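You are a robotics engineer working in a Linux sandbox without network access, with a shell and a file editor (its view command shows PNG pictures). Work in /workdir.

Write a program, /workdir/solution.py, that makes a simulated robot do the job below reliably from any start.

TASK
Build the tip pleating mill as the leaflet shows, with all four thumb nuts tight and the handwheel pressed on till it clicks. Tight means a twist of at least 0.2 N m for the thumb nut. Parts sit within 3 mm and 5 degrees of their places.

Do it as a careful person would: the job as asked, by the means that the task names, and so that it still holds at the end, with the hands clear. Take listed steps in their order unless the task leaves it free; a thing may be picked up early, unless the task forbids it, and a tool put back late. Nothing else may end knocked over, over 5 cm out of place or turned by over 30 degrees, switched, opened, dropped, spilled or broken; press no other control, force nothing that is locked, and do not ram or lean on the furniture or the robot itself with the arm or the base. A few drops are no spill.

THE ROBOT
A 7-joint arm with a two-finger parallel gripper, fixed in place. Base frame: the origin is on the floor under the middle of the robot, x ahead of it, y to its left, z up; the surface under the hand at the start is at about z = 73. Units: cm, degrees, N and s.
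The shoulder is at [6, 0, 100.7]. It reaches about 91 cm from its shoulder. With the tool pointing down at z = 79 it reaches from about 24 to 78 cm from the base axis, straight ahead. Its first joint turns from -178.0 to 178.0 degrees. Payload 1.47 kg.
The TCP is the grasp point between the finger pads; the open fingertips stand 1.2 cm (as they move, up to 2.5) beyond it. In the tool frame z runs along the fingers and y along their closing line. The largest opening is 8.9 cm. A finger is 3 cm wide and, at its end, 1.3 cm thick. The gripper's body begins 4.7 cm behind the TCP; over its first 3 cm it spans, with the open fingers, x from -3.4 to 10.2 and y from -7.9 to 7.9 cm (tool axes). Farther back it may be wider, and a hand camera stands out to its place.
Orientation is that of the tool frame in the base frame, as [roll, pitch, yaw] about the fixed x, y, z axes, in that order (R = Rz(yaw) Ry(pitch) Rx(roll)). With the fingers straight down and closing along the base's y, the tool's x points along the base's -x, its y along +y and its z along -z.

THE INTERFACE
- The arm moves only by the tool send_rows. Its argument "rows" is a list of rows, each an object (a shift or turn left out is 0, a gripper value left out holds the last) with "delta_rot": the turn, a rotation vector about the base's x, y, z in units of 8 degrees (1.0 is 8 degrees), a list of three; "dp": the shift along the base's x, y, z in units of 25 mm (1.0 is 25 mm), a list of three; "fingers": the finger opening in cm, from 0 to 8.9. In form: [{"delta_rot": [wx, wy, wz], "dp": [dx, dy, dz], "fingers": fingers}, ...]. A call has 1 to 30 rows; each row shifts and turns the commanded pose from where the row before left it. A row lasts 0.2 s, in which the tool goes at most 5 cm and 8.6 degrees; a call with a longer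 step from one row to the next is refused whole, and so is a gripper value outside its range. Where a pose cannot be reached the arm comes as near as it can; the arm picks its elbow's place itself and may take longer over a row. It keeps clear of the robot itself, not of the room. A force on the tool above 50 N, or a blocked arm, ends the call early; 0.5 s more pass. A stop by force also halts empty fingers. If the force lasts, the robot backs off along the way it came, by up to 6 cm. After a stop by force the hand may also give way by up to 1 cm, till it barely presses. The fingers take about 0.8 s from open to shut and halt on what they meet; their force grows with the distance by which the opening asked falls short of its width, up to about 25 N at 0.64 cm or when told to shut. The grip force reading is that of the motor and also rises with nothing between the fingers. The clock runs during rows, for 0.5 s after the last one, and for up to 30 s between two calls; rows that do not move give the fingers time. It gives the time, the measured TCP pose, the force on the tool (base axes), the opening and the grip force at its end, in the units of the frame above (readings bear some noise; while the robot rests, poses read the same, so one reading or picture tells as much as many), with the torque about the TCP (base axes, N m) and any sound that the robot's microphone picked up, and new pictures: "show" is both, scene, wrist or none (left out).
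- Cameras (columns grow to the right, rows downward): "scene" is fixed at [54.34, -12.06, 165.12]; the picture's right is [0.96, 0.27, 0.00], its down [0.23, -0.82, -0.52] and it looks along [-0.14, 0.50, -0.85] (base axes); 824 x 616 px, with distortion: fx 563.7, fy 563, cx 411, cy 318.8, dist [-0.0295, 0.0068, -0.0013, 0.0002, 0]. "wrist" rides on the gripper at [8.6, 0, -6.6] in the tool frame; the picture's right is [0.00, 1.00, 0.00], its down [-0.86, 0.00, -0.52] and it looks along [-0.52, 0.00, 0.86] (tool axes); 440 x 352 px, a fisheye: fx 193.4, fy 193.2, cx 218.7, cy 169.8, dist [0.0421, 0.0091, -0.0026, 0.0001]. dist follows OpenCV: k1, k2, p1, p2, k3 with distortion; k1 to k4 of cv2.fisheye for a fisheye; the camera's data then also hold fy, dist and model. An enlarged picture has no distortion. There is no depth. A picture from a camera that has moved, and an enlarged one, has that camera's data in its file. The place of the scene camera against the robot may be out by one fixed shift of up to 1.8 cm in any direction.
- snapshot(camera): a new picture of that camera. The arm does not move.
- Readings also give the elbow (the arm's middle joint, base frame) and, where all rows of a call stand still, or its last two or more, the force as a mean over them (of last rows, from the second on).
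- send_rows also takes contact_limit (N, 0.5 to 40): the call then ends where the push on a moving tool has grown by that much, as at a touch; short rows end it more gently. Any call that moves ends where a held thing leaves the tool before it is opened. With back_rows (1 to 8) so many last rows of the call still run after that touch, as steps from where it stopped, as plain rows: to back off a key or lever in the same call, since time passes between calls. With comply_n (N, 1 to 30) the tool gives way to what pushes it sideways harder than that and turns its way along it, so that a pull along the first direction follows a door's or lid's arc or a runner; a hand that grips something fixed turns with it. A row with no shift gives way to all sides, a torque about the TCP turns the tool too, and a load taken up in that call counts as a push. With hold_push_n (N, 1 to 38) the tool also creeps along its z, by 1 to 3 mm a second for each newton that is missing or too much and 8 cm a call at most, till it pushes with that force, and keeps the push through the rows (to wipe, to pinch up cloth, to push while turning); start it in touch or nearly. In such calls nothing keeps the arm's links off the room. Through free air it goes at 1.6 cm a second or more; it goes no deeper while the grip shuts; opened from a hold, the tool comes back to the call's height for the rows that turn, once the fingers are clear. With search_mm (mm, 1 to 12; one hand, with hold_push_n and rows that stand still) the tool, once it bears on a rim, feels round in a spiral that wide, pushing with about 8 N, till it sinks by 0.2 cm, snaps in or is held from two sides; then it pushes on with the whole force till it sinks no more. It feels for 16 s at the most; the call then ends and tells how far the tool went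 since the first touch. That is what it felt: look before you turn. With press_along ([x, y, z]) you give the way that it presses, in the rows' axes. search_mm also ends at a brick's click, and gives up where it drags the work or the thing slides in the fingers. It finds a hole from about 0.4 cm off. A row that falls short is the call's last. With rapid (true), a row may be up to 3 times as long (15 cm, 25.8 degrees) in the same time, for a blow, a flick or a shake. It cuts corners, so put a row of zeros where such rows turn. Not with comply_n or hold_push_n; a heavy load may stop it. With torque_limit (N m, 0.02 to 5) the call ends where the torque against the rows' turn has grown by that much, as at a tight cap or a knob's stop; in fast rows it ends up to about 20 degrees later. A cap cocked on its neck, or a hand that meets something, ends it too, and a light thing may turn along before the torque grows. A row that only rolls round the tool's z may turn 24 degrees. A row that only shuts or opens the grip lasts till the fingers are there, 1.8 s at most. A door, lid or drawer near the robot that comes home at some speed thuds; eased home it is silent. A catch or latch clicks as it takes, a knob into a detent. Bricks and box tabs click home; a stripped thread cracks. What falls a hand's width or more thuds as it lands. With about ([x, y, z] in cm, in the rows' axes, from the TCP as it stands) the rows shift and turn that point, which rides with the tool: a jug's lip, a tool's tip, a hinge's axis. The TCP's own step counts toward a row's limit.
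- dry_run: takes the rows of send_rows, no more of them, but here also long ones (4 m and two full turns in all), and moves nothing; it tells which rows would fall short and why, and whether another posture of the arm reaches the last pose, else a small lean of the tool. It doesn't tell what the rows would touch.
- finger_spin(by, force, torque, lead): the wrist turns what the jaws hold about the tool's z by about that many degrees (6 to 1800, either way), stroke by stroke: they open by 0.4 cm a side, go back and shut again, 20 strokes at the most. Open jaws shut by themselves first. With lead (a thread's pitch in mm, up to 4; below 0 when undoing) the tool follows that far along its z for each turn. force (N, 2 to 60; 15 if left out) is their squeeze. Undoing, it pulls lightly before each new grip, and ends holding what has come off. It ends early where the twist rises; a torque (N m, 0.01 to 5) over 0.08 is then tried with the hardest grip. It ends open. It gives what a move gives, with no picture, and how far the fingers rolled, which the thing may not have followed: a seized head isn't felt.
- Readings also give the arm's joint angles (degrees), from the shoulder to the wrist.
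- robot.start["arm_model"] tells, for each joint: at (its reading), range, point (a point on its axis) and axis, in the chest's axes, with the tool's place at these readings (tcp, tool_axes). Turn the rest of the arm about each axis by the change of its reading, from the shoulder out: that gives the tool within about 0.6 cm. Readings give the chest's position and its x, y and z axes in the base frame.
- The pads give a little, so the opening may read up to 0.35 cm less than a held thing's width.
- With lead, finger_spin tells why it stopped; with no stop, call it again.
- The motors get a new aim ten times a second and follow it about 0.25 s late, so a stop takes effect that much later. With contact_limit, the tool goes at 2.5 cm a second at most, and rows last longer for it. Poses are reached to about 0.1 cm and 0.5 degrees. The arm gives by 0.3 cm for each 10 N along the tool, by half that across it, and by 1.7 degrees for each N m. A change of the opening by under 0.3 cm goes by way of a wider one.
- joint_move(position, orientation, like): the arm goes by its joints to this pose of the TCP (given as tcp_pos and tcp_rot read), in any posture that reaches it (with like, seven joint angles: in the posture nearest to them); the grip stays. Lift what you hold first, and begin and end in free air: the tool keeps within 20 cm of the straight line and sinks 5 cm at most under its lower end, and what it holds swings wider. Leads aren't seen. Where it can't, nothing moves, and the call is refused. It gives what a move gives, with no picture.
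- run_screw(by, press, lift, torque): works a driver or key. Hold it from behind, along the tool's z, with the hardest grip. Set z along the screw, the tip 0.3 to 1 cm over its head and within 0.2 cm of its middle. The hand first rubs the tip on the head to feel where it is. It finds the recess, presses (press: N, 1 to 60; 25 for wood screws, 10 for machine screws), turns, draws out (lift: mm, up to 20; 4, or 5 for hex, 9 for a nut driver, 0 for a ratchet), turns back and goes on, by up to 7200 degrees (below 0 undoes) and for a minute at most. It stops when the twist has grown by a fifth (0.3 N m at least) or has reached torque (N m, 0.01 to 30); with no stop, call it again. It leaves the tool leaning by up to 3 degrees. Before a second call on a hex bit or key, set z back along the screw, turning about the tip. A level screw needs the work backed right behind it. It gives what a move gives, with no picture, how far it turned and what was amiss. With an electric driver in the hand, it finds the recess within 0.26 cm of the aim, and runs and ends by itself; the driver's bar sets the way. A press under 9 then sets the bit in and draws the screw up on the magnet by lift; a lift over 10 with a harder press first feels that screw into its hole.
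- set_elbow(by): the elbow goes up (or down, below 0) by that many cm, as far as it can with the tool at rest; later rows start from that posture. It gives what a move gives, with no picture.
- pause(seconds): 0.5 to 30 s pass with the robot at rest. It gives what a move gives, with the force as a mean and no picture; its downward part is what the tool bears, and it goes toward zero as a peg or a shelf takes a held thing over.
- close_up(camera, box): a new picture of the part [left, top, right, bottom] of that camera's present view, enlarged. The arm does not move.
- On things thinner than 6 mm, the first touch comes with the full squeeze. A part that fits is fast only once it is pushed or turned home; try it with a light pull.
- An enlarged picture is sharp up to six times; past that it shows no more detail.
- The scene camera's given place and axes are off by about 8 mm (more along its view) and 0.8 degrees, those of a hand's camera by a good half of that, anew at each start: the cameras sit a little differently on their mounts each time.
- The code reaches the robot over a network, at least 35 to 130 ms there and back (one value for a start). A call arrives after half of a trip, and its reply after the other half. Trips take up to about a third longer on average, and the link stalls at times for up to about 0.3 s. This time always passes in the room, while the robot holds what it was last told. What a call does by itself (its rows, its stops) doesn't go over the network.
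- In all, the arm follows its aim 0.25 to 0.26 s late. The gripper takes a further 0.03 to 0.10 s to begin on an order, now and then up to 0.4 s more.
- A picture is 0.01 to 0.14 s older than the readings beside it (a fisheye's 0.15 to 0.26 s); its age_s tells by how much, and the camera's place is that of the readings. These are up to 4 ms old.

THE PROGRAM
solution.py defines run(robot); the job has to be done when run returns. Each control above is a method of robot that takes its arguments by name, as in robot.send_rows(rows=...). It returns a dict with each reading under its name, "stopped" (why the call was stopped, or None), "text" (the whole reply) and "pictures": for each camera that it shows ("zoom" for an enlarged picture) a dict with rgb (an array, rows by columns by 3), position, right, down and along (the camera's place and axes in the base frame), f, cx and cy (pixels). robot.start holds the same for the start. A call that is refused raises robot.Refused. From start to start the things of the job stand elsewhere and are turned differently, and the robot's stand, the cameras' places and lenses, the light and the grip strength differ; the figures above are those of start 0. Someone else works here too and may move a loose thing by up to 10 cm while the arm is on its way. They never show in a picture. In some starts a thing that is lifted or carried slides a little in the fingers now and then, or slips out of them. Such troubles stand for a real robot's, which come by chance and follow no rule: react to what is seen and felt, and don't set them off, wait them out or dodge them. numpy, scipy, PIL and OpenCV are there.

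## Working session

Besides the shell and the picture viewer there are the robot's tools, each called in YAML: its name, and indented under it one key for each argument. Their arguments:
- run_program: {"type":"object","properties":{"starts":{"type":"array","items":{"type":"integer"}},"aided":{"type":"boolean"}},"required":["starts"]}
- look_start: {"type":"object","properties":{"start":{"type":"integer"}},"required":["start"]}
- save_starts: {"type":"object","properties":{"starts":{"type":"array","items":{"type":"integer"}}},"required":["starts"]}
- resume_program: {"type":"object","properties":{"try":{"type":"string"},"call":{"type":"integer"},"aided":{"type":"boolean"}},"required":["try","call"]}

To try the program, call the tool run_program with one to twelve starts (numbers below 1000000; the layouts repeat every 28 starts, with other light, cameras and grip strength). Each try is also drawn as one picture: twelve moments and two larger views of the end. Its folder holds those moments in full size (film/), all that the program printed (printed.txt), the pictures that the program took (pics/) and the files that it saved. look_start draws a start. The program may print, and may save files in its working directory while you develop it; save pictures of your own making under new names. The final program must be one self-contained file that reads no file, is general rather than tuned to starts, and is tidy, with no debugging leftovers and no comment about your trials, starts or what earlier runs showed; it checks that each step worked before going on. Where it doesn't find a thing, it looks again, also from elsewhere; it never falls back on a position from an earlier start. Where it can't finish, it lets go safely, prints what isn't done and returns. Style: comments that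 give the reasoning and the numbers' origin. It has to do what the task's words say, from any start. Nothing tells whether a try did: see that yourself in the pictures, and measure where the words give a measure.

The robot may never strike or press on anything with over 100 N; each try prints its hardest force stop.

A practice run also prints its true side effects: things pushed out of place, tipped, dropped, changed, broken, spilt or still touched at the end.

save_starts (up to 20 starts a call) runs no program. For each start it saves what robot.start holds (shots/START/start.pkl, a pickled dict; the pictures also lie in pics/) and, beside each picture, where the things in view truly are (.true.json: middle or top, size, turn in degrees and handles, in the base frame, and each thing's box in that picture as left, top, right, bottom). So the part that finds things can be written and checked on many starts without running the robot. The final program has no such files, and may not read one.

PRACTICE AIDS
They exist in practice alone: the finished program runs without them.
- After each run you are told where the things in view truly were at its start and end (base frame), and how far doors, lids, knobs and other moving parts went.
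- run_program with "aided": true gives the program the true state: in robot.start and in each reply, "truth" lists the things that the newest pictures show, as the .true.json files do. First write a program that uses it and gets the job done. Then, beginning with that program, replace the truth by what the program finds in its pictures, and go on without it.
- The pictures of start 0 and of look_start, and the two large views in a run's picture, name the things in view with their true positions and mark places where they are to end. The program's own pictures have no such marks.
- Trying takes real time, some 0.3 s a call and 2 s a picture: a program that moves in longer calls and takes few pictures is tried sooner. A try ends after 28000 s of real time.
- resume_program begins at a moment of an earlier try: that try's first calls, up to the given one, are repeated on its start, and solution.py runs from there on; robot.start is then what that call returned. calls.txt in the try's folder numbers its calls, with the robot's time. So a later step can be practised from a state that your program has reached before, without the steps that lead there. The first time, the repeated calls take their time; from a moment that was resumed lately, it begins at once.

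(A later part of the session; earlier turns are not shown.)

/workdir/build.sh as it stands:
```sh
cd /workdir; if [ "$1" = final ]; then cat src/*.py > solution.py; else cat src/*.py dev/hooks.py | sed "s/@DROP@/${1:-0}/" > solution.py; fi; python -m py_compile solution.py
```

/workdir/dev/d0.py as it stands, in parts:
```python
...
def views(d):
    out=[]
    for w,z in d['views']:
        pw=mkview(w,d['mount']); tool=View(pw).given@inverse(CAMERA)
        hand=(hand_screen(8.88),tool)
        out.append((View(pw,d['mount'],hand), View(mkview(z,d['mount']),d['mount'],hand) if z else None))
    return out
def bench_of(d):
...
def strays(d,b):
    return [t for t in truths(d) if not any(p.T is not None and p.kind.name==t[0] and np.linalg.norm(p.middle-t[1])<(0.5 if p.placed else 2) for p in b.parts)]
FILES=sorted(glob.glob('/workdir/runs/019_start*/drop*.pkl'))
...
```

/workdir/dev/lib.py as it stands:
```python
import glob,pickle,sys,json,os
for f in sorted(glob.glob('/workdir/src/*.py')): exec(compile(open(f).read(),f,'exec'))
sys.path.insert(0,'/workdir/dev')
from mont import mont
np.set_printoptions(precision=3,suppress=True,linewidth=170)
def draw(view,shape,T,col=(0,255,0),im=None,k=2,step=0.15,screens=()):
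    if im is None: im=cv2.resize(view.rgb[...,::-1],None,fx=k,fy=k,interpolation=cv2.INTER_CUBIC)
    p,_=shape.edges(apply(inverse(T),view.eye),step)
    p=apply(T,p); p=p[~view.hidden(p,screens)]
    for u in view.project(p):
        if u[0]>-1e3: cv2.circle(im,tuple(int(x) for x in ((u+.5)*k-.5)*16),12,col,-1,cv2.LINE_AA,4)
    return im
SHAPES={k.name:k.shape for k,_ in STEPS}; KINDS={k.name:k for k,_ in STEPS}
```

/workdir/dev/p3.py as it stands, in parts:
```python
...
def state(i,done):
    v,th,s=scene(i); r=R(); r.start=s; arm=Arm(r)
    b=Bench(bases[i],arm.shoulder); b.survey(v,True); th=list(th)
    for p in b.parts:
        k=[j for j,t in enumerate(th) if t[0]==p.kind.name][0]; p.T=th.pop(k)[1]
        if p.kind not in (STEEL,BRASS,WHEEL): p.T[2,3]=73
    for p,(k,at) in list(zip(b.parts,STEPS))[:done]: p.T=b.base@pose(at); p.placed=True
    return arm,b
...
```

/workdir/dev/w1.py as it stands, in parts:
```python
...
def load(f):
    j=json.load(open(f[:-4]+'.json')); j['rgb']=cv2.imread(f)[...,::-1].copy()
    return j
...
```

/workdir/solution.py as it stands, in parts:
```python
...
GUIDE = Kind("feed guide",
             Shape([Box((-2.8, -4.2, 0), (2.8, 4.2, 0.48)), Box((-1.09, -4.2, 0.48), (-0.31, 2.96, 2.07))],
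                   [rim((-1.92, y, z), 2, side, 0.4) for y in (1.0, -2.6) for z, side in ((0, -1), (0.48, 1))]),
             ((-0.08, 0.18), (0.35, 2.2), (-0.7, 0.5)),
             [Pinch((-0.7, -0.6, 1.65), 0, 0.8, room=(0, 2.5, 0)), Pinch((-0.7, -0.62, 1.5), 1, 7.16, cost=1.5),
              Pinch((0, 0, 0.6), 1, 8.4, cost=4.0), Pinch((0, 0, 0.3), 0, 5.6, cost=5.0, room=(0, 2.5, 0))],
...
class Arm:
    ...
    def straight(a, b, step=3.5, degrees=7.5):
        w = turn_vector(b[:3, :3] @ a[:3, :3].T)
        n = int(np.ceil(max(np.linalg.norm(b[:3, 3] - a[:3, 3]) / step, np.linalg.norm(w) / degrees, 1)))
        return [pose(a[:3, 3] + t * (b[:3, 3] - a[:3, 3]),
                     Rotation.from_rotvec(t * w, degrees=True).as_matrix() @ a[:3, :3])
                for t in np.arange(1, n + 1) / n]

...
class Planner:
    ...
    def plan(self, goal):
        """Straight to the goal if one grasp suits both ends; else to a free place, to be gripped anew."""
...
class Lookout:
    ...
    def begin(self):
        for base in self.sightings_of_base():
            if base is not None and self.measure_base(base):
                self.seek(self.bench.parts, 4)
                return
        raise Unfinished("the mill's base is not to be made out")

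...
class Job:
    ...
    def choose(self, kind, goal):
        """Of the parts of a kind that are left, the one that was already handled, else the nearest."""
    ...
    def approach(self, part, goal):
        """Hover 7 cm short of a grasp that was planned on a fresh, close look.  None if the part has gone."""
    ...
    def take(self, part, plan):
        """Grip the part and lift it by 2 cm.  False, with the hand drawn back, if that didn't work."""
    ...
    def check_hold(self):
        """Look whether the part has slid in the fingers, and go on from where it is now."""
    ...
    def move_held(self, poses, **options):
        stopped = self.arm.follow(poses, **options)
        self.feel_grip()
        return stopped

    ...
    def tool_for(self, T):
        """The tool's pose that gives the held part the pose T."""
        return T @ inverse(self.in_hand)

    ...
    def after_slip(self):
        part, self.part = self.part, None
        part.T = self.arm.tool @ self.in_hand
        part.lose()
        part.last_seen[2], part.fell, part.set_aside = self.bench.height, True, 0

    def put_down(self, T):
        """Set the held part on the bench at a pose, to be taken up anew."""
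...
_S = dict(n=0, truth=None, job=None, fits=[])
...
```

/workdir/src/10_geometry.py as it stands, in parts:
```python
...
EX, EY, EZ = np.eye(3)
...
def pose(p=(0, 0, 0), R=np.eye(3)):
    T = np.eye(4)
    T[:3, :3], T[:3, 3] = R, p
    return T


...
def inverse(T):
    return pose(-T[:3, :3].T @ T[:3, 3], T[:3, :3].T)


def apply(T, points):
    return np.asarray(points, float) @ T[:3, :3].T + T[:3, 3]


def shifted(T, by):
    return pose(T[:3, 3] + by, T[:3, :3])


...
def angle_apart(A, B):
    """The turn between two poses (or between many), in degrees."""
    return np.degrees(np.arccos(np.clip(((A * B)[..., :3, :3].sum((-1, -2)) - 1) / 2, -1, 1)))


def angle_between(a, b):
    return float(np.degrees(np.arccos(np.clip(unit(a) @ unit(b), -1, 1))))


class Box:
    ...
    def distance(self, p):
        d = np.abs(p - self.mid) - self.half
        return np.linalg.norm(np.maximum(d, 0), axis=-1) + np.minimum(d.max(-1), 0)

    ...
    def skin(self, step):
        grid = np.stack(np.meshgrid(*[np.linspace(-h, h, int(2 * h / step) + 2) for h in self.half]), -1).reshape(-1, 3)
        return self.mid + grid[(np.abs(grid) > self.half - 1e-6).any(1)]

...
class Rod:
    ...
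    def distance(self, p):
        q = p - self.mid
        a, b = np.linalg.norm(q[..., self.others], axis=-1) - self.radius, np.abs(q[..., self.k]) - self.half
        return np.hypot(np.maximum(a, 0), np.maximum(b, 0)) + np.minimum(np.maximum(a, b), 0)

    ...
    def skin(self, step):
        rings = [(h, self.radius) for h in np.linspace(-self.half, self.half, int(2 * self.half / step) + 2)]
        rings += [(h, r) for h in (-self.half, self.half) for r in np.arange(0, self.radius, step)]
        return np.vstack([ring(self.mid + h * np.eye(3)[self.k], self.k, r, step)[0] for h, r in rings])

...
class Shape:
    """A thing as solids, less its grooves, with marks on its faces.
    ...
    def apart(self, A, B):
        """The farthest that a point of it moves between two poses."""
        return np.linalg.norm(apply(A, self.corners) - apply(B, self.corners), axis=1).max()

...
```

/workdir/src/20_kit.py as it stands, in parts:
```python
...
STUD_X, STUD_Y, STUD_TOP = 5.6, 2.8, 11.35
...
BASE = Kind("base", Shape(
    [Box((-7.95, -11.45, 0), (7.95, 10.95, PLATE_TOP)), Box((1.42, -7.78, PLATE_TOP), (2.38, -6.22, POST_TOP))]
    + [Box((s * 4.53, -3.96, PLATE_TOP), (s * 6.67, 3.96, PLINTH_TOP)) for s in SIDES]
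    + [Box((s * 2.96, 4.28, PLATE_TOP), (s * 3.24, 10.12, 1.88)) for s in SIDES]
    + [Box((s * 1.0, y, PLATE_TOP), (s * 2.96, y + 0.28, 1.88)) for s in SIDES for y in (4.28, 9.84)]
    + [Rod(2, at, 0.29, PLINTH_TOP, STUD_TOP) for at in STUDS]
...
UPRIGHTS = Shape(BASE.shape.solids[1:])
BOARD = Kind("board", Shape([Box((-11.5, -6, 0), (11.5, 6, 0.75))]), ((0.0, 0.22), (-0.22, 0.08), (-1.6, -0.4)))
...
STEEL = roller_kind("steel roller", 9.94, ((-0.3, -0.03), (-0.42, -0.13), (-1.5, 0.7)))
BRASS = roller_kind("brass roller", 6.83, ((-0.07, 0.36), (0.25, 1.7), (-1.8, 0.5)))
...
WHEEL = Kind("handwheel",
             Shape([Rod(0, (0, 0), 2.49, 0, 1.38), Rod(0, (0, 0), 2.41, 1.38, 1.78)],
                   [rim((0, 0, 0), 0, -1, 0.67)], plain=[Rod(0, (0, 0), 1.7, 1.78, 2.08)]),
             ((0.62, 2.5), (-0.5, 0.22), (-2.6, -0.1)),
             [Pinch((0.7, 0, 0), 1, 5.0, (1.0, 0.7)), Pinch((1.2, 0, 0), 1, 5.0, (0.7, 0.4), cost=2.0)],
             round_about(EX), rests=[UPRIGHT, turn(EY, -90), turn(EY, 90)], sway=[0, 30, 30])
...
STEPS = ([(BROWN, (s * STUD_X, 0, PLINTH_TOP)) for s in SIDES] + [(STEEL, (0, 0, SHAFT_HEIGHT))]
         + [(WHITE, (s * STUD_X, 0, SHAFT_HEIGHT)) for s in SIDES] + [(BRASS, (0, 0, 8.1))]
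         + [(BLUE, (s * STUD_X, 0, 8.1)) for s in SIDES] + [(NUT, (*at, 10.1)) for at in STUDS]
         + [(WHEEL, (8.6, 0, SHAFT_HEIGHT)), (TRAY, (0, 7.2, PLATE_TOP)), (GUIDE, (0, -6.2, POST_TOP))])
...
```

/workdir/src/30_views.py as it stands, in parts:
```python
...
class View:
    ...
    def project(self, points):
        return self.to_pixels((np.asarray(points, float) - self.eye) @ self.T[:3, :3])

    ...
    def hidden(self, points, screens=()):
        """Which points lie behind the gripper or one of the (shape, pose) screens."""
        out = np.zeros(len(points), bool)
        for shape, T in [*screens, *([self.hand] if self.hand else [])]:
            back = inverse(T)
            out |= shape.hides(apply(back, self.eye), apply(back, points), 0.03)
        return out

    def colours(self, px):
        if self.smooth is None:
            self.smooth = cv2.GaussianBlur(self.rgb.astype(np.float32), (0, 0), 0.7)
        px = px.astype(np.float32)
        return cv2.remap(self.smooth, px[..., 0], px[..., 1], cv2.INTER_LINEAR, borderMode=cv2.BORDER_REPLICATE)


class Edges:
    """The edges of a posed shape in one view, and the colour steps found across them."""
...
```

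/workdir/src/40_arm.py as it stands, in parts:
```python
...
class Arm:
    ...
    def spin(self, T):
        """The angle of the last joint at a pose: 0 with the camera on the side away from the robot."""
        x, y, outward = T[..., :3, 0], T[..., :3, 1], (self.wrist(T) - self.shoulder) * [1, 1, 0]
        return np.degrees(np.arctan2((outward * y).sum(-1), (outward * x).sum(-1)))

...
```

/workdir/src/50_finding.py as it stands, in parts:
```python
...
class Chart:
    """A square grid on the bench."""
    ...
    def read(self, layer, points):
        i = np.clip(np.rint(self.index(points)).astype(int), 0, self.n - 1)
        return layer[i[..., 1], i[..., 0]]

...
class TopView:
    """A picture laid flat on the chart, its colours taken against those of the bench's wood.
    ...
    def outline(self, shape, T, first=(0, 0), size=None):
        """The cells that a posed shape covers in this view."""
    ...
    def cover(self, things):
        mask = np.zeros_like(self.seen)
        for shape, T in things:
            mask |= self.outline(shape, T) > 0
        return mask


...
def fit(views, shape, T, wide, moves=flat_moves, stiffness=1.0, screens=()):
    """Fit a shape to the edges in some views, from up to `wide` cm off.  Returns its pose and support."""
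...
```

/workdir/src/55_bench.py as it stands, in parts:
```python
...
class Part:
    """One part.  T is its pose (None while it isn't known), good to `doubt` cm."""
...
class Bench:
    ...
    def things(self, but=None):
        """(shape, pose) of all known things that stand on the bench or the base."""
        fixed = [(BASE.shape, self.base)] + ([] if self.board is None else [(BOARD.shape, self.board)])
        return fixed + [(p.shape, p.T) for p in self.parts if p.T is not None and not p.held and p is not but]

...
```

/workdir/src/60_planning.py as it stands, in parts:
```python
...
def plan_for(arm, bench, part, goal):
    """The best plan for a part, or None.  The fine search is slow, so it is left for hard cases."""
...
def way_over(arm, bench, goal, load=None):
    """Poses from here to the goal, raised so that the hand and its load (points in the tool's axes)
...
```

```bash
cd /workdir; cat > dev/p4.py <<'E'
exec(open('/workdir/dev/p3.py').read().split("def chain")[0])
arm,b=state(8,14); p=b.parts[14]; goal=b.base@pose(STEPS[14][1])
print(apply(inverse(b.base),p.middle))
pl=plan_for(arm,b,p,goal); print(inverse(p.T)@pl.pick)
inh=inverse(pl.pick)@p.T; arm.tool=arm.aim=shifted(pl.pick,2*EZ); arm.opening=0.8; p.held=True
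arm.reply=dict(arm.reply); arm.reply['joint angles']=[0]*6+[-arm.spin(arm.tool)]
over=b.height+STUD_TOP+0.8-apply(pl.goal,p.shape.corners)[:,2].min()
for T in way_over(arm,b,shifted(pl.goal,(over+1.2)*EZ)@inverse(inh),apply(inh,p.shape.skin(1.0))):
    print(apply(inverse(b.base),T[:3,3]).round(1), round(arm.spin(T)))
E
python dev/p4.py; python - <<'E'
import sys; sys.path.insert(0,'/workdir/dev')
import cv2,numpy as np
fs=['336_zoom','339_zoom','343_wrist','345_wrist','346_zoom','352_wrist']
ims=[cv2.resize(cv2.imread('/workdir/runs/020_start36/pics/%s.png'%f),(440,400)) for f in fs]
cv2.imwrite('/workdir/pics/m.png',np.vstack([np.hstack(ims[:3]),np.hstack(ims[3:])]))
E
```

```text
[ 30.536 -11.514   1.035]
[[-0.     1.     0.    -0.7  ]
 [ 1.    -0.    -0.    -0.6  ]
 [-0.     0.    -1.     4.147]
 [ 0.     0.     0.     1.   ]]
[ 30.3 -12.4   6.1] 68
[ 30.3 -12.4   6.1] 68
[ 27.2 -11.8   7.3] 61
[ 24.1 -11.3   8.4] 54
[ 21.  -10.7  10.6] 47
[ 17.9 -10.2  13.6] 40
[14.8 -9.6 16.6] 33
[11.7 -9.  17.7] 26
[ 8.6 -8.5 18.9] 19
[ 5.5 -7.9 18.9] 12
[ 2.4 -7.4 18.9] 5
[-0.7 -6.8 18.9] -2
[-0.7 -6.8 18.9] -2
[-0.7 -6.8 17.5] -2
```

View /workdir/pics/m.png

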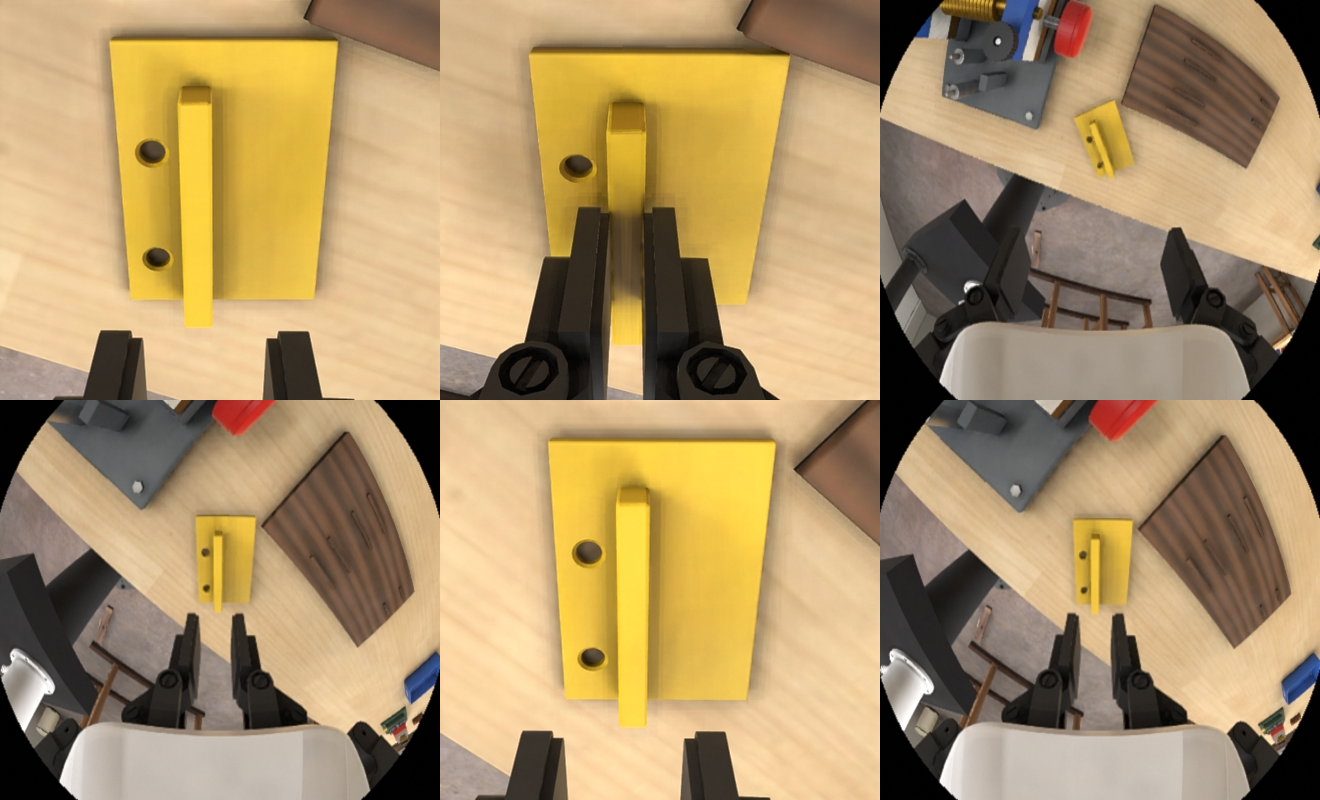

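```bash
cd /workdir; cat > dev/exp6.py <<'E'
def _exp(self):
    self.lookout.begin(); b = self.bench = self.lookout.bench; arm = self.arm
    out = []
    for n in range(8):
        kind = GUIDE; goal = b.base @ pose(STEPS[14][1])
        try:
            part = self.choose(kind, goal); plan = self.approach(part, goal)
            if plan is None or not self.take(part, plan): continue
            if not plan.final:
                self.put_down(plan.goal); part.set_aside += 1; continue
            gentle = n % 2; home = part.T
            poses = way_over(arm, b, self.tool_for(shifted(plan.goal, 7.3 * EZ)), apply(self.in_hand, part.shape.skin(1.0)))
            if gentle: poses = poses[:1] + [T for a, c in zip(poses, poses[1:]) for T in arm.straight(a, c, 1.2, 3)]
            out.append('g' if gentle else 'F')
            self.move_held(poses, rest=2); was = self.in_hand; self.check_hold()
            if was is not self.in_hand: out[-1] += 's'
            out[-1] += '/%.0f' % arm.reply['finger_force']
            poses = way_over(arm, b, self.tool_for(shifted(home, 2.5 * EZ)), apply(self.in_hand, part.shape.skin(1.0)))
            out[-1] += '>'
            self.move_held(poses[:1] + [T for a, c in zip(poses, poses[1:]) for T in arm.straight(a, c, 1.2, 3)])
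            self.put_down(home)
        except Slipped:
            out.append('SLIP'); self.after_slip()
    _S['loud'] = [' '.join(out)]
Job.run = _exp
E
sh build.sh; cat dev/exp6.py >> solution.py
```

```text
(no output)
```

run_program:
  starts: [6,13,36,7,18,32]
  aided: true

```text
start 6: the program ran to its end; ended at 213 s after 98 calls; force stops 0; side effects: none; picture: runs/021_start6/film.png
truly, at the start (base frame, cm): brown bearing block middle [24.4, 33.3, 73.7], turned -5.0 degrees; brown bearing block middle [34.1, 60.6, 73.7], turned -125.0 degrees; white bearing block middle [31.4, 53.8, 74.5], turned -92.0 degrees; white bearing block middle [12.9, 51.6, 74.5], turned -55.0 degrees; blue bearing block middle [28.6, 65.4, 74.0], turned 127.0 degrees; blue bearing block middle [34.5, 41.3, 74.0], turned -10.0 degrees; steel roller middle [65.4, 19.9, 75.3], turned 43.0 degrees; brass roller middle [68.7, 25.1, 75.3], turned 43.0 degrees; feed guide middle [45.6, 13.9, 74.0], turned -129.0 degrees; catch tray middle [26.9, 44.3, 74.5], turned 38.0 degrees; handwheel middle [76.5, 15.5, 76.3], turned -137.0 degrees; thumb nut middle [65.5, 37.8, 73.7], turned -175.0 degrees; thumb nut middle [49.5, 20.0, 73.7], turned 164.0 degrees; thumb nut middle [30.6, 25.8, 73.7], turned 24.0 degrees; thumb nut middle [54.4, 28.2, 73.7], turned -70.0 degrees
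truly, at the end (base frame, cm): brown bearing block middle [24.4, 33.3, 73.7], turned -5.0 degrees; brown bearing block middle [34.1, 60.6, 73.7], turned -125.0 degrees; white bearing block middle [31.4, 53.8, 74.5], turned -92.0 degrees; white bearing block middle [12.9, 51.6, 74.5], turned -55.0 degrees; blue bearing block middle [28.6, 65.4, 74.0], turned 127.0 degrees; blue bearing block middle [34.5, 41.3, 74.0], turned -10.0 degrees; steel roller middle [65.4, 19.9, 75.3], turned 43.0 degrees; brass roller middle [68.7, 25.1, 75.3], turned 43.0 degrees; feed guide middle [51.2, 8.7, 74.0], turned -47.0 degrees; catch tray middle [26.9, 44.3, 74.5], turned 38.0 degrees; handwheel middle [76.5, 15.5, 76.3], turned -137.0 degrees; thumb nut middle [65.5, 37.8, 73.7], turned -175.0 degrees; thumb nut middle [52.3, 27.5, 74.4], turned -178.0 degrees; thumb nut middle [30.6, 25.8, 73.7], turned 24.0 degrees; thumb nut middle [54.7, 28.5, 73.7], turned -84.0 degrees
F SLIP g/26> SLIP F/26> g SLIP F/26> g SLIP
steps 0 calls 98 real 247 cpu 46

start 13: the program ran to its end; ended at 340 s after 140 calls; force stops 0; side effects: none; picture: runs/021_start13/film.png
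truly, at the start (base frame, cm): brown bearing block middle [27.6, 41.9, 73.7], turned 176.0 degrees; brown bearing block middle [18.4, 53.1, 73.7], turned -2.0 degrees; white bearing block middle [37.2, 75.5, 74.5], turned 142.0 degrees; white bearing block middle [33.1, 54.2, 74.5], turned -169.0 degrees; blue bearing block middle [43.9, 64.4, 74.0], turned -75.0 degrees; blue bearing block middle [51.3, 59.6, 74.0], turned -133.0 degrees; steel roller middle [61.3, 27.4, 75.3], turned 47.0 degrees; brass roller middle [64.3, 32.8, 75.3], turned 47.0 degrees; feed guide middle [63.7, 10.2, 74.0], turned -170.0 degrees; catch tray middle [25.3, 62.3, 74.5], turned 1.0 degrees; handwheel middle [72.8, 23.7, 76.3], turned -133.0 degrees; thumb nut middle [59.7, 19.4, 73.7], turned 158.0 degrees; thumb nut middle [75.0, 10.4, 73.7], turned -116.0 degrees; thumb nut middle [58.2, 60.7, 73.7], turned -56.0 degrees; thumb nut middle [50.0, 23.9, 73.7], turned 4.0 degrees
truly, at the end (base frame, cm): brown bearing block middle [27.6, 41.9, 73.7], turned 176.0 degrees; brown bearing block middle [18.4, 53.1, 73.7], turned -2.0 degrees; white bearing block middle [37.2, 75.5, 74.5], turned 142.0 degrees; white bearing block middle [33.1, 54.2, 74.5], turned -169.0 degrees; blue bearing block middle [43.9, 64.4, 74.0], turned -75.0 degrees; blue bearing block middle [51.3, 59.6, 74.0], turned -133.0 degrees; steel roller middle [61.3, 27.4, 75.3], turned 47.0 degrees; brass roller middle [64.3, 32.8, 75.3], turned 47.0 degrees; feed guide middle [60.7, 12.0, 74.0], turned -153.0 degrees; catch tray middle [25.3, 62.3, 74.5], turned 1.0 degrees; handwheel middle [72.8, 23.7, 76.3], turned -133.0 degrees; thumb nut middle [59.7, 19.4, 73.7], turned 158.0 degrees; thumb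 nut middle [75.0, 10.4, 73.7], turned -116.0 degrees; thumb nut middle [58.2, 60.7, 73.7], turned -56.0 degrees; thumb nut middle [50.0, 23.9, 73.7], turned 4.0 degrees
F/28> g/28> F/28> g SLIP F/28> g/28> F/28> g/28> SLIP
steps 0 calls 140 real 359 cpu 45

start 36: the program ran to its end; ended at 279 s after 137 calls; force stops 0; side effects: none; picture: runs/021_start36/film.png
truly, at the start (base frame, cm): brown bearing block middle [22.9, 41.8, 73.7], turned -130.0 degrees; brown bearing block middle [30.8, 75.1, 73.7], turned -138.0 degrees; white bearing block middle [42.4, 57.4, 74.5], turned -92.0 degrees; white bearing block middle [33.4, 51.9, 74.5], turned 169.0 degrees; blue bearing block middle [27.6, 58.2, 74.0], turned -78.0 degrees; blue bearing block middle [6.4, 60.6, 74.0], turned 121.0 degrees; steel roller middle [61.6, 20.0, 75.3], turned 49.0 degrees; brass roller middle [64.4, 25.5, 75.3], turned 49.0 degrees; feed guide middle [57.2, 9.9, 74.0], turned -11.0 degrees; catch tray middle [18.3, 51.4, 74.5], turned 170.0 degrees; handwheel middle [73.2, 16.7, 76.3], turned -131.0 degrees; thumb nut middle [46.1, 19.0, 73.7], turned -15.0 degrees; thumb nut middle [31.9, 30.1, 73.7], turned 15.0 degrees; thumb nut middle [25.3, 47.9, 73.7], turned 65.0 degrees; thumb nut middle [78.6, 22.6, 73.7], turned -174.0 degrees; roller board middle [65.1, 21.0, 73.6], turned -41.0 degrees
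truly, at the end (base frame, cm): brown bearing block middle [22.9, 41.8, 73.7], turned -130.0 degrees; brown bearing block middle [30.8, 75.1, 73.7], turned -138.0 degrees; white bearing block middle [42.4, 57.4, 74.5], turned -92.0 degrees; white bearing block middle [33.4, 51.9, 74.5], turned 169.0 degrees; blue bearing block middle [27.6, 58.2, 74.0], turned -78.0 degrees; blue bearing block middle [6.4, 60.6, 74.0], turned 121.0 degrees; steel roller middle [61.6, 20.0, 75.3], turned 49.0 degrees; brass roller middle [64.4, 25.5, 75.3], turned 49.0 degrees; feed guide middle [47.6, 22.0, 74.8], turned -27.0 degrees; catch tray middle [18.3, 51.4, 74.5], turned 170.0 degrees; handwheel middle [73.2, 16.7, 76.3], turned -131.0 degrees; thumb nut middle [44.3, 18.2, 73.9], turned -16.0 degrees; thumb nut middle [31.9, 30.1, 73.7], turned 15.0 degrees; thumb nut middle [25.3, 47.9, 73.7], turned 65.0 degrees; thumb nut middle [78.6, 22.6, 73.7], turned -174.0 degrees; roller board middle [65.1, 21.0, 73.6], turned -41.0 degrees
F SLIP g/28> F/28> g/28> F/28> g/28> F/29> g/28>
steps 0 calls 137 real 353 cpu 42

start 7: the program ran to its end; ended at 330 s after 157 calls; force stops 0; side effects: none; picture: runs/021_start7/film.png
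truly, at the start (base frame, cm): brown bearing block middle [32.5, 15.1, 73.7], turned -139.0 degrees; brown bearing block middle [21.8, 32.8, 73.7], turned 47.0 degrees; white bearing block middle [9.6, 39.0, 74.5], turned 156.0 degrees; white bearing block middle [20.1, 48.4, 74.5], turned 44.0 degrees; blue bearing block middle [45.8, 46.9, 74.0], turned -61.0 degrees; blue bearing block middle [6.9, 52.8, 74.0], turned 26.0 degrees; steel roller middle [63.4, 15.6, 75.3], turned 41.0 degrees; brass roller middle [66.9, 20.7, 75.3], turned 41.0 degrees; feed guide middle [63.7, -3.3, 74.0], turned -75.0 degrees; catch tray middle [26.6, 56.0, 74.5], turned -141.0 degrees; handwheel middle [74.3, 10.8, 76.3], turned -139.0 degrees; thumb nut middle [41.2, 10.9, 73.7], turned 140.0 degrees; thumb nut middle [51.9, 5.9, 73.7], turned -23.0 degrees; thumb nut middle [30.4, 39.9, 73.7], turned -26.0 degrees; thumb nut middle [67.9, 31.2, 73.7], turned -149.0 degrees
truly, at the end (base frame, cm): brown bearing block middle [32.5, 15.1, 73.7], turned -139.0 degrees; brown bearing block middle [21.8, 32.8, 73.7], turned 47.0 degrees; white bearing block middle [9.6, 39.0, 74.5], turned 156.0 degrees; white bearing block middle [20.1, 48.4, 74.5], turned 44.0 degrees; blue bearing block middle [45.8, 46.9, 74.0], turned -61.0 degrees; blue bearing block middle [6.9, 52.8, 74.0], turned 26.0 degrees; steel roller middle [63.4, 15.6, 75.3], turned 41.0 degrees; brass roller middle [66.9, 20.7, 75.3], turned 41.0 degrees; feed guide middle [64.0, -3.5, 74.0], turned -74.0 degrees; catch tray middle [26.6, 56.0, 74.5], turned -141.0 degrees; handwheel middle [74.3, 10.8, 76.3], turned -139.0 degrees; thumb nut middle [41.2, 10.9, 73.7], turned 140.0 degrees; thumb nut middle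 [51.9, 5.9, 73.7], turned -23.0 degrees; thumb nut middle [30.4, 39.9, 73.7], turned -26.0 degrees; thumb nut middle [67.9, 31.2, 73.7], turned -149.0 degrees
F/25> g/24> F/25> g/25> F/25> g/25> F/26> g/25>
steps 0 calls 157 real 371 cpu 40

start 18: the program ran to its end; ended at 393 s after 155 calls; force stops 0; side effects: none; picture: runs/021_start18/film.png
truly, at the start (base frame, cm): brown bearing block middle [24.8, 47.9, 73.7], turned 151.0 degrees; brown bearing block middle [38.8, 39.4, 73.7], turned 155.0 degrees; white bearing block middle [34.3, 30.7, 74.5], turned -21.0 degrees; white bearing block middle [50.6, 38.5, 74.5], turned 78.0 degrees; blue bearing block middle [45.0, 50.6, 74.0], turned 62.0 degrees; blue bearing block middle [30.8, 43.2, 74.0], turned 146.0 degrees; steel roller middle [65.8, 10.2, 75.3], turned 39.0 degrees; brass roller middle [69.5, 15.2, 75.3], turned 39.0 degrees; feed guide middle [62.2, -1.5, 74.0], turned 79.0 degrees; catch tray middle [24.8, 36.1, 74.5], turned 75.0 degrees; handwheel middle [76.7, 5.1, 76.3], turned -141.0 degrees; thumb nut middle [62.1, 27.6, 73.7], turned 40.0 degrees; thumb nut middle [46.3, 1.0, 73.7], turned -132.0 degrees; thumb nut middle [50.3, 7.5, 73.7], turned -26.0 degrees; thumb nut middle [53.1, -7.6, 73.7], turned 39.0 degrees; roller board middle [69.5, 10.7, 73.6], turned -51.0 degrees
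truly, at the end (base frame, cm): brown bearing block middle [24.8, 47.9, 73.7], turned 151.0 degrees; brown bearing block middle [38.8, 39.4, 73.7], turned 155.0 degrees; white bearing block middle [34.3, 30.7, 74.5], turned -21.0 degrees; white bearing block middle [50.6, 38.5, 74.5], turned 78.0 degrees; blue bearing block middle [45.0, 50.6, 74.0], turned 62.0 degrees; blue bearing block middle [30.8, 43.2, 74.0], turned 146.0 degrees; steel roller middle [65.8, 10.2, 75.3], turned 39.0 degrees; brass roller middle [69.5, 15.2, 75.3], turned 39.0 degrees; feed guide middle [62.8, -1.4, 74.0], turned 78.0 degrees; catch tray middle [24.8, 36.1, 74.5], turned 75.0 degrees; handwheel middle [76.7, 5.1, 76.3], turned -141.0 degrees; thumb nut middle [62.1, 27.6, 73.7], turned 40.0 degrees; thumb nut middle [46.3, 1.0, 73.7], turned -132.0 degrees; thumb nut middle [50.3, 7.5, 73.7], turned -26.0 degrees; thumb nut middle [53.1, -7.6, 73.7], turned 39.0 degrees
Fs/28> g/28> F/28> g/27> F/28> g/28> F/27> g/28>
steps 0 calls 155 real 422 cpu 44

start 32: the program ran to its end; ended at 334 s after 137 calls; force stops 0; side effects: none; picture: runs/021_start32/film.png
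truly, at the start (base frame, cm): brown bearing block middle [24.5, 66.6, 73.7], turned -46.0 degrees; brown bearing block middle [59.3, 53.2, 73.7], turned 57.0 degrees; white bearing block middle [35.7, 51.2, 74.5], turned 128.0 degrees; white bearing block middle [40.7, 64.3, 74.5], turned 138.0 degrees; blue bearing block middle [33.7, 57.0, 74.0], turned 148.0 degrees; blue bearing block middle [27.7, 37.9, 74.0], turned -157.0 degrees; steel roller middle [62.2, 29.9, 75.3], turned 42.0 degrees; brass roller middle [65.7, 35.1, 75.3], turned 42.0 degrees; feed guide middle [82.2, 13.5, 74.0], turned -153.0 degrees; catch tray middle [23.2, 47.8, 74.5], turned 118.0 degrees; handwheel middle [73.3, 25.4, 76.3], turned -138.0 degrees; thumb nut middle [57.1, 6.3, 73.7], turned -49.0 degrees; thumb nut middle [37.0, 27.0, 73.7], turned -127.0 degrees; thumb nut middle [44.8, 21.2, 73.7], turned -104.0 degrees; thumb nut middle [52.1, 30.1, 73.7], turned -131.0 degrees; roller board middle [65.8, 30.5, 73.6], turned -48.0 degrees
truly, at the end (base frame, cm): brown bearing block middle [24.5, 66.6, 73.7], turned -46.0 degrees; brown bearing block middle [59.3, 53.2, 73.7], turned 57.0 degrees; white bearing block middle [35.7, 51.2, 74.5], turned 128.0 degrees; white bearing block middle [40.7, 64.3, 74.5], turned 138.0 degrees; blue bearing block middle [33.7, 57.0, 74.0], turned 148.0 degrees; blue bearing block middle [27.7, 37.9, 74.0], turned -157.0 degrees; steel roller middle [62.2, 29.9, 75.3], turned 42.0 degrees; brass roller middle [65.7, 35.1, 75.3], turned 42.0 degrees; feed guide middle [82.5, 17.4, 74.0], turned -160.0 degrees; catch tray middle [23.2, 47.8, 74.5], turned 118.0 degrees; handwheel middle [73.3, 25.4, 76.3], turned -138.0 degrees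; thumb nut middle [57.1, 6.3, 73.7], turned -49.0 degrees; thumb nut middle [37.0, 27.0, 73.7], turned -127.0 degrees; thumb nut middle [44.8, 21.2, 73.7], turned -104.0 degrees; thumb nut middle [52.1, 30.1, 73.7], turned -131.0 degrees
g/28> F/27> g/28> Fs/28> g/27> F/28> g SLIP
steps 0 calls 137 real 362 cpu 37
```

```bash
cd /workdir; cat > dev/d2.py <<'E'
from d0 import *
ims=[]
for i in map(int,sys.argv[1:]):
    d=pickle.load(open(FILES[i],'rb')); v=views(d); b=bench_of(d); kind=KINDS[d['kind']]
    chart=Chart(b.base[:3,3],22,0.15)
    for k in (0,2):
        top=TopView(v[k][0],chart)
        rgb=v[k][0].colours(v[k][0].project(chart.points))[...,::-1]
        plate=(top.outline(Shape(BASE.shape.solids[:1]),b.base)>0)&~top.cover([(UPRIGHTS,b.base)]+b.things()[1:])&top.seen
        t=top.tint[plate]; med=np.median(t,0)
        if k==0: print(i,d['kind'],'plate',med,np.percentile(t,[10,90],axis=0).T.ravel())
        like=top.like(kind.tint)*(1-top.wood)
        dz=np.clip((top.tint[...,2]-med[2])*200+128,0,255)
        ims+=[rgb.astype('u1')[::-1],np.dstack([dz,dz,like*255]).astype('u1')[::-1]]
        cv2.putText(ims[-2]*1,str(i),(5,25),0,0.8,(0,0,255),2)
cv2.imwrite('/workdir/pics/m.png',np.vstack([np.hstack(ims[k:k+4]) for k in range(0,len(ims),4)]))
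E
cd dev; python d2.py 1 7 29 34
```

```text
1 steel roller plate [-0.176 -0.276 -0.548] [-0.192 -0.137 -0.292 -0.232 -0.782 -0.407]
7 thumb nut plate [-0.173 -0.261 -0.64 ] [-0.195 -0.122 -0.291 -0.194 -0.944 -0.244]
29 thumb nut plate [-0.185 -0.293 -0.765] [-0.201 -0.095 -0.318 -0.187 -1.096 -0.536]
34 thumb nut plate [-0.172 -0.273 -0.572] [-0.189 -0.126 -0.294 -0.215 -0.852 -0.387]
```

View /workdir/pics/m.png

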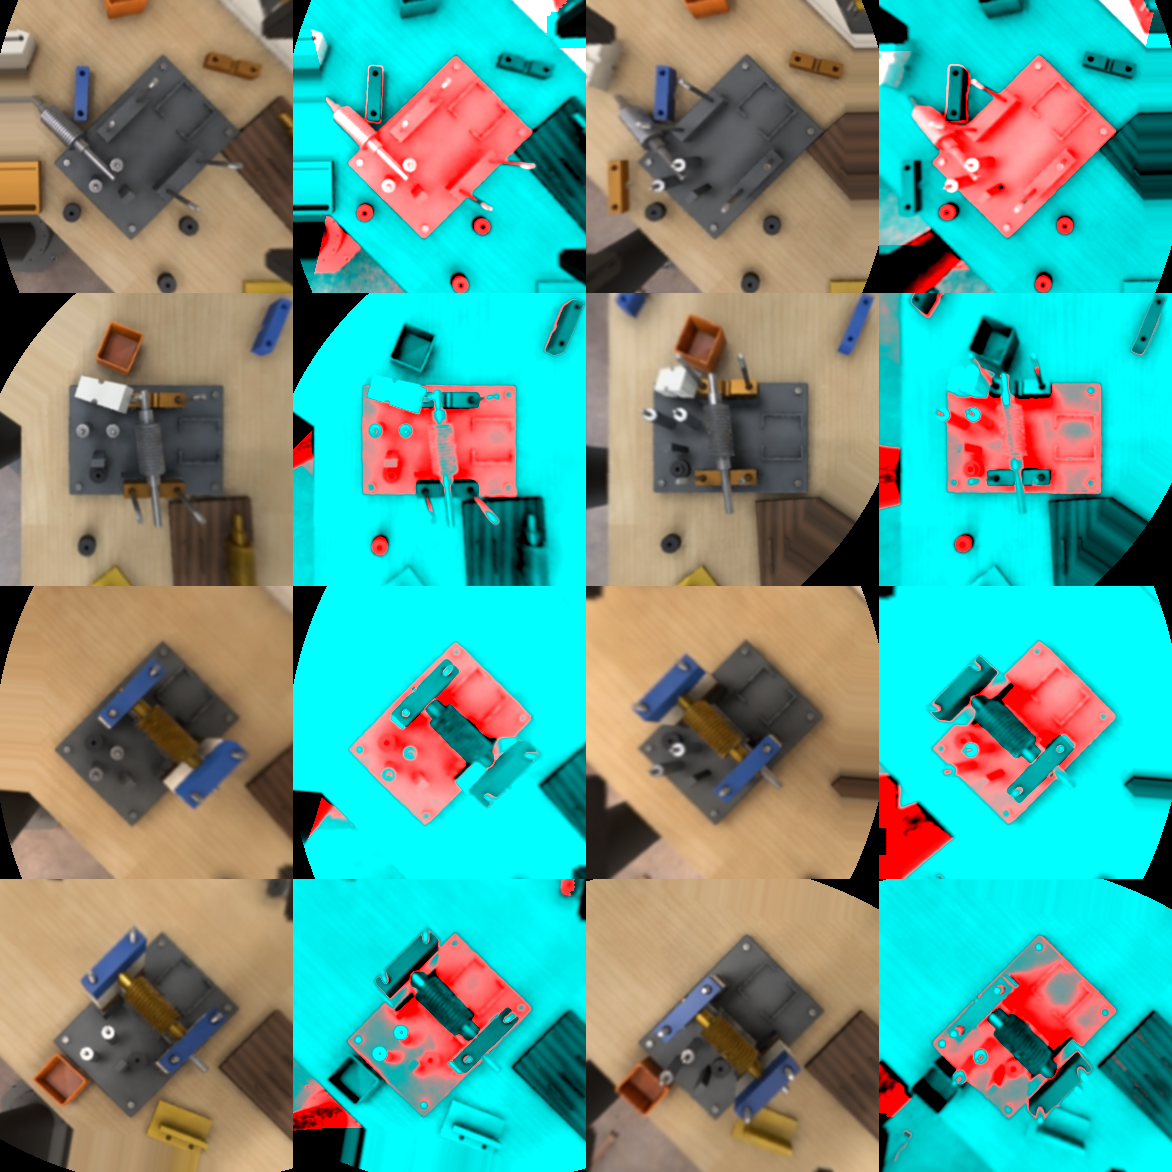

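```bash
cd /workdir; cat > dev/d3.py <<'E'
from d0 import *
import time
cv2.setNumThreads(1)
from scipy.ndimage import gaussian_filter

class Space:
    """A grid of 30 x 30 x 16 cm that tells where a part may be: 1 where all views show its colour,
    below 0 where a view shows something else or a known thing stands."""
    CELL = 0.4

    def __init__(self, bench, part, views, centre):
        self.kind, self.corner = part.kind, np.array([centre[0] - 15, centre[1] - 15, bench.height - 1])
        points = self.corner + self.CELL * np.indices((76, 76, 41)).reshape(3, -1).T
        things, votes = bench.things(part), np.zeros(len(points))
        colours = [self.colour(bench, TopView(view, bench.chart, bench.strip | bench.wood), things) for view in views]
        for view, like in zip(views, colours):
            d = points - view.eye
            votes += bench.chart.read(like, view.eye + d * (view.eye[2] - bench.height) / np.maximum(-d[:, 2:], 1.0))[:, None][:,0]*0
        near = np.zeros(len(points), bool); each = []
        for view, like in zip(views, colours):
            d = points - view.eye
            each.append(bench.chart.read(like, view.eye + d * (view.eye[2] - bench.height) / np.maximum(-d[:, 2:], 1.0)))
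        each = np.array(each)
        near = each.max(0) > 0.1
        for view, vote in zip(views, each):
            vote[near] *= ~view.hidden(points[near], things)
        value = each.mean(0)
        inside = np.min([shape.distance(apply(inverse(T), points[near])) for shape, T in things], axis=0) < -0.15
        value[np.flatnonzero(near)[inside]] = -2
        value[points[:, 2] < bench.height - 0.3] = -2
        self.points, self.value = points, gaussian_filter(value.reshape(76, 76, 41), 0.7)

    def colour(self, bench, top, things):
        """For each cell of a top view: up to 1 for the part's colour, -1 for another."""
        plate = top.outline(BASE.shape, bench.base) > 0
        known = top.cover([(UPRIGHTS, bench.base)] + [t for t in things if t[0] not in (BASE.shape, BOARD.shape)])
        like = top.like(self.kind.tint) * (1 - top.wood)
        bare = plate & ~known & top.seen
        if bare.any():
            like[plate] *= np.clip((np.abs(top.tint[plate] - np.median(top.tint[bare], axis=0)) / [0.12, 0.14, 0.35]).max(1) * 1.5 - 0.5, 0, 1)
        return np.minimum(2 * like - 1, np.where(known, 0.2, 1)) * top.seen

    def score(self, poses):
        skin = self.kind.shape.skin(round(self.kind.shape.size / 4.5, 1))
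        cells = np.rint((skin @ poses[:, :3, :3].transpose(0, 2, 1) + poses[:, None, :3, 3] - self.corner) / self.CELL).astype(int)
        return self.value.ravel()[np.ravel_multi_index(np.moveaxis(cells, -1, 0), self.value.shape, mode="clip")].mean(1)

    def poses(self, most=24):
        rng, shape, count = np.random.default_rng(0), self.kind.shape, 4000
        weight = np.maximum(self.value.ravel(), 0) ** 3 + 1e-9
        middles = self.points[rng.choice(len(weight), count, p=weight / weight.sum())]
        turns = Rotation.from_quat(rng.normal(size=(count, 4))).as_matrix()
        def make(middles, turns):
            poses = np.tile(np.eye(4), (len(turns), 1, 1)); poses[:, :3, :3] = turns; poses[:, :3, 3] = middles - turns @ shape.mid
            return poses
        scores = self.score(make(middles, turns))
        for k, step in enumerate(np.geomspace(1.0, 0.12, 90)):
            m = middles + step * rng.normal(size=middles.shape) * 0.7
            t = Rotation.from_rotvec(step / shape.size * rng.normal(size=middles.shape)).as_matrix() @ turns
            s = self.score(make(m, t)); better = s > scores
            middles[better], turns[better], scores[better] = m[better], t[better], s[better]
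            if k % 20 == 19:
                keep = np.argsort(-scores)[:len(scores) // 2]; middles, turns, scores = middles[keep], turns[keep], scores[keep]
        out = []
        order = np.argsort(-scores)
        for T, m, s in zip(make(middles, turns)[order], middles[order], scores[order]):
            if len(out) < most and all(np.linalg.norm(m - n) > 0.9 or angle_apart(T, U @ self.kind.alike).min() > 25 for U, n, _ in out):
                out.append((T, m, s))
        return out

def test(i,use=(0,1,2,3)):
    d=pickle.load(open(FILES[i],'rb')); v=[views(d)[k] for k in use]; b=bench_of(d); kind=KINDS[d['kind']]; part=Part(kind)
    st=[t for t in strays(d,b) if t[0]==kind.name and np.abs(t[1]-b.base[:3,3]).max()<13]
    t0=time.time(); sp=Space(b,part,[w for w,z in v],b.base[:3,3]); t1=time.time(); ps=sp.poses(); t2=time.time()
    zs=[z or w for w,z in v]; res=[]
    for T,m,s in ps:
        U,sup=fit(zs,kind.shape,T,0.3,six_moves,screens=b.things())
        n=sum(e.share.sum() for e in (Edges(z,kind.shape,U,0.1,b.things()) for z in zs) if e.count)
        res.append((U,sup,n,s,sp.score(U[None])[0]))
    def err(U):
        if not st: return '-'
        t=min(st,key=lambda t:np.linalg.norm(t[1]-apply(U,kind.shape.mid)))
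        ax=0 if kind in (STEEL,BRASS,WHEEL) else 2
        return '%.2f t%.0f/%d'%(np.linalg.norm(t[1]-apply(U,kind.shape.mid)),angle_between(U[:3,ax],EZ),t[2])
    res.sort(key=lambda r:-(r[1]-0.25)*r[2])
    print(i,kind.name[:5],len(st),'%.0f+%.0f+%.0fs'%(t1-t0,t2-t1,time.time()-t2),' | '.join('%s sup%.2f n%d c%.2f/%.2f'%(err(r[0]),*r[1:]) for r in res[:1]+[r for r in res if kind.shape.apart(r[0],res[0][0])>1 and (np.linalg.norm(apply(r[0],kind.shape.mid)-apply(res[0][0],kind.shape.mid))>0.5 or angle_apart(r[0],res[0][0]@kind.alike).min()>20)][:1]),'cmax %.2f'%ps[0][2],flush=True)
    return res,zs,b
if __name__=='__main__':
    for i in map(int,sys.argv[1:]): test(i)
E
cd dev; (python d3.py 1 2 5 6 7 8 11 12 14 16 17 > /tmp/a.txt 2>&1 &  python d3.py 21 24 25 27 28 29 30 31 32 34 35 37 > /tmp/b.txt 2>&1; wait); cat /tmp/a.txt /tmp/b.txt
```

```text
1 steel 1 5+4+3s 34.59 t89/76 sup0.42 n59 c0.67/0.65 | 34.82 t87/76 sup0.41 n42 c0.67/0.59 cmax 0.77
2 brown 1 2+1+1s 0.26 t113/173 sup0.48 n373 c0.37/0.27 | 0.31 t64/173 sup0.48 n347 c0.37/0.26 cmax 0.37
5 steel 1 5+4+4s 24.12 t78/92 sup0.26 n99 c0.75/0.75 | 25.76 t80/92 sup0.25 n93 c0.75/0.75 cmax 0.75
6 white 1 3+2+4s 29.37 t41/90 sup0.22 n78 c0.75/0.71 | 27.33 t76/90 sup0.22 n79 c0.75/0.74 cmax 0.75
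7 thumb 1 3+5+1s 1.00 t45/180 sup0.31 n213 c0.70/0.20 | 1.45 t92/180 sup0.33 n164 c0.75/0.69 cmax 0.75
8 white 2 3+1+3s 19.18 t98/41 sup0.19 n59 c0.75/0.75 | 20.06 t95/41 sup0.22 n118 c0.75/0.75 cmax 0.75
11 blue  1 1+1+1s 0.10 t91/90 sup0.71 n383 c0.43/-0.27 | 0.11 t90/90 sup0.64 n374 c0.45/-0.28 cmax 0.45
12 white 1 3+1+3s 27.08 t84/23 sup0.27 n10 c0.74/0.73 | 26.28 t92/23 sup0.00 n0 c0.74/0.74 cmax 0.74
14 white 1 2+1+0s 0.53 t170/48 sup0.23 n708 c0.67/0.50 | 1.33 t150/48 sup0.18 n697 c0.65/0.51 cmax 0.67
16 thumb 1 3+7+1s 18.43 t59/180 sup0.15 n63 c0.74/-0.59 | 20.61 t56/180 sup0.13 n64 c0.75/0.72 cmax 0.76
17 white 2 2+2+0s 1.95 t87/90 sup0.20 n294 c0.65/0.56 | 0.92 t101/90 sup0.17 n305 c0.69/0.50 cmax 0.69
21 blue  1 2+2+4s 13.77 t91/6 sup0.26 n589 c0.46/0.16 | 16.24 t15/6 sup0.16 n369 c0.63/0.27 cmax 0.68
24 thumb 1 3+5+1s 4.01 t98/180 sup0.19 n61 c0.67/-0.19 | 4.05 t97/180 sup0.19 n78 c0.66/0.53 cmax 0.67
25 blue  1 2+1+3s 22.88 t51/93 sup0.27 n188 c0.52/0.09 | 23.42 t129/93 sup0.23 n220 c0.50/0.28 cmax 0.63
27 catch 0 1+2+1s - sup0.30 n356 c0.25/0.13 | - sup0.27 n139 c0.18/-0.06 cmax 0.25
28 thumb 1 3+5+1s 24.24 t92/90 sup0.00 n37 c0.85/0.85 | 23.41 t90/90 sup0.09 n72 c0.86/0.31 cmax 0.86
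29 thumb 2 3+6+0s 14.67 t71/0 sup0.08 n79 c0.80/0.71 | 14.57 t67/0 sup0.10 n103 c0.80/0.39 cmax 0.81
30 thumb 2 3+5+1s 15.72 t102/0 sup0.00 n36 c0.86/0.86 | 14.45 t78/0 sup0.10 n75 c0.89/0.75 cmax 0.89
31 feed  1 1+2+3s 3.15 t98/69 sup0.24 n432 c-0.24/-0.29 | 2.71 t99/69 sup0.22 n468 c-0.18/-0.22 cmax -0.18
32 catch 1 2+2+3s 0.09 t6/6 sup0.58 n778 c-0.11/-0.15 | 0.18 t174/6 sup0.69 n253 c-0.11/-0.14 cmax -0.11
34 thumb 1 3+7+0s 10.61 t99/0 sup0.21 n100 c0.63/0.12 | 10.32 t85/0 sup0.19 n127 c0.64/0.60 cmax 0.65
35 catch 1 3+2+1s 0.73 t126/7 sup0.43 n224 c-0.08/-0.15 | 0.71 t53/7 sup0.31 n598 c-0.08/-0.12 cmax -0.07
37 feed  1 1+2+1s 0.52 t98/98 sup0.46 n520 c0.48/0.35 | 0.66 t100/98 sup0.41 n490 c0.46/0.37 cmax 0.49
```

```bash
cd /workdir; cat > dev/d4.py <<'E'
from d3 import *
ims=[]
for i in map(int,sys.argv[1:]):
    d=pickle.load(open(FILES[i],'rb')); v=views(d); b=bench_of(d); kind=KINDS[d['kind']]
    s=Space.__new__(Space); s.kind=kind
    for k in (0,2):
        top=TopView(v[k][0],b.chart,b.strip|b.wood); c=slice(256-80,256+80)
        rgb=v[k][0].colours(v[k][0].project(b.chart.points))[...,::-1]
        like=s.colour(b,top,b.things())
        ims+=[cv2.resize(x[c,c][::-1].astype('u1'),None,fx=2,fy=2) for x in (rgb,np.dstack([(like+1)*127]*3))]
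cv2.imwrite('/workdir/pics/m.png',np.vstack([np.hstack(ims[k:k+4]) for k in range(0,len(ims),4)]))
E
cd dev; python d4.py 2 14 31 32
```

```text
(no output)
```

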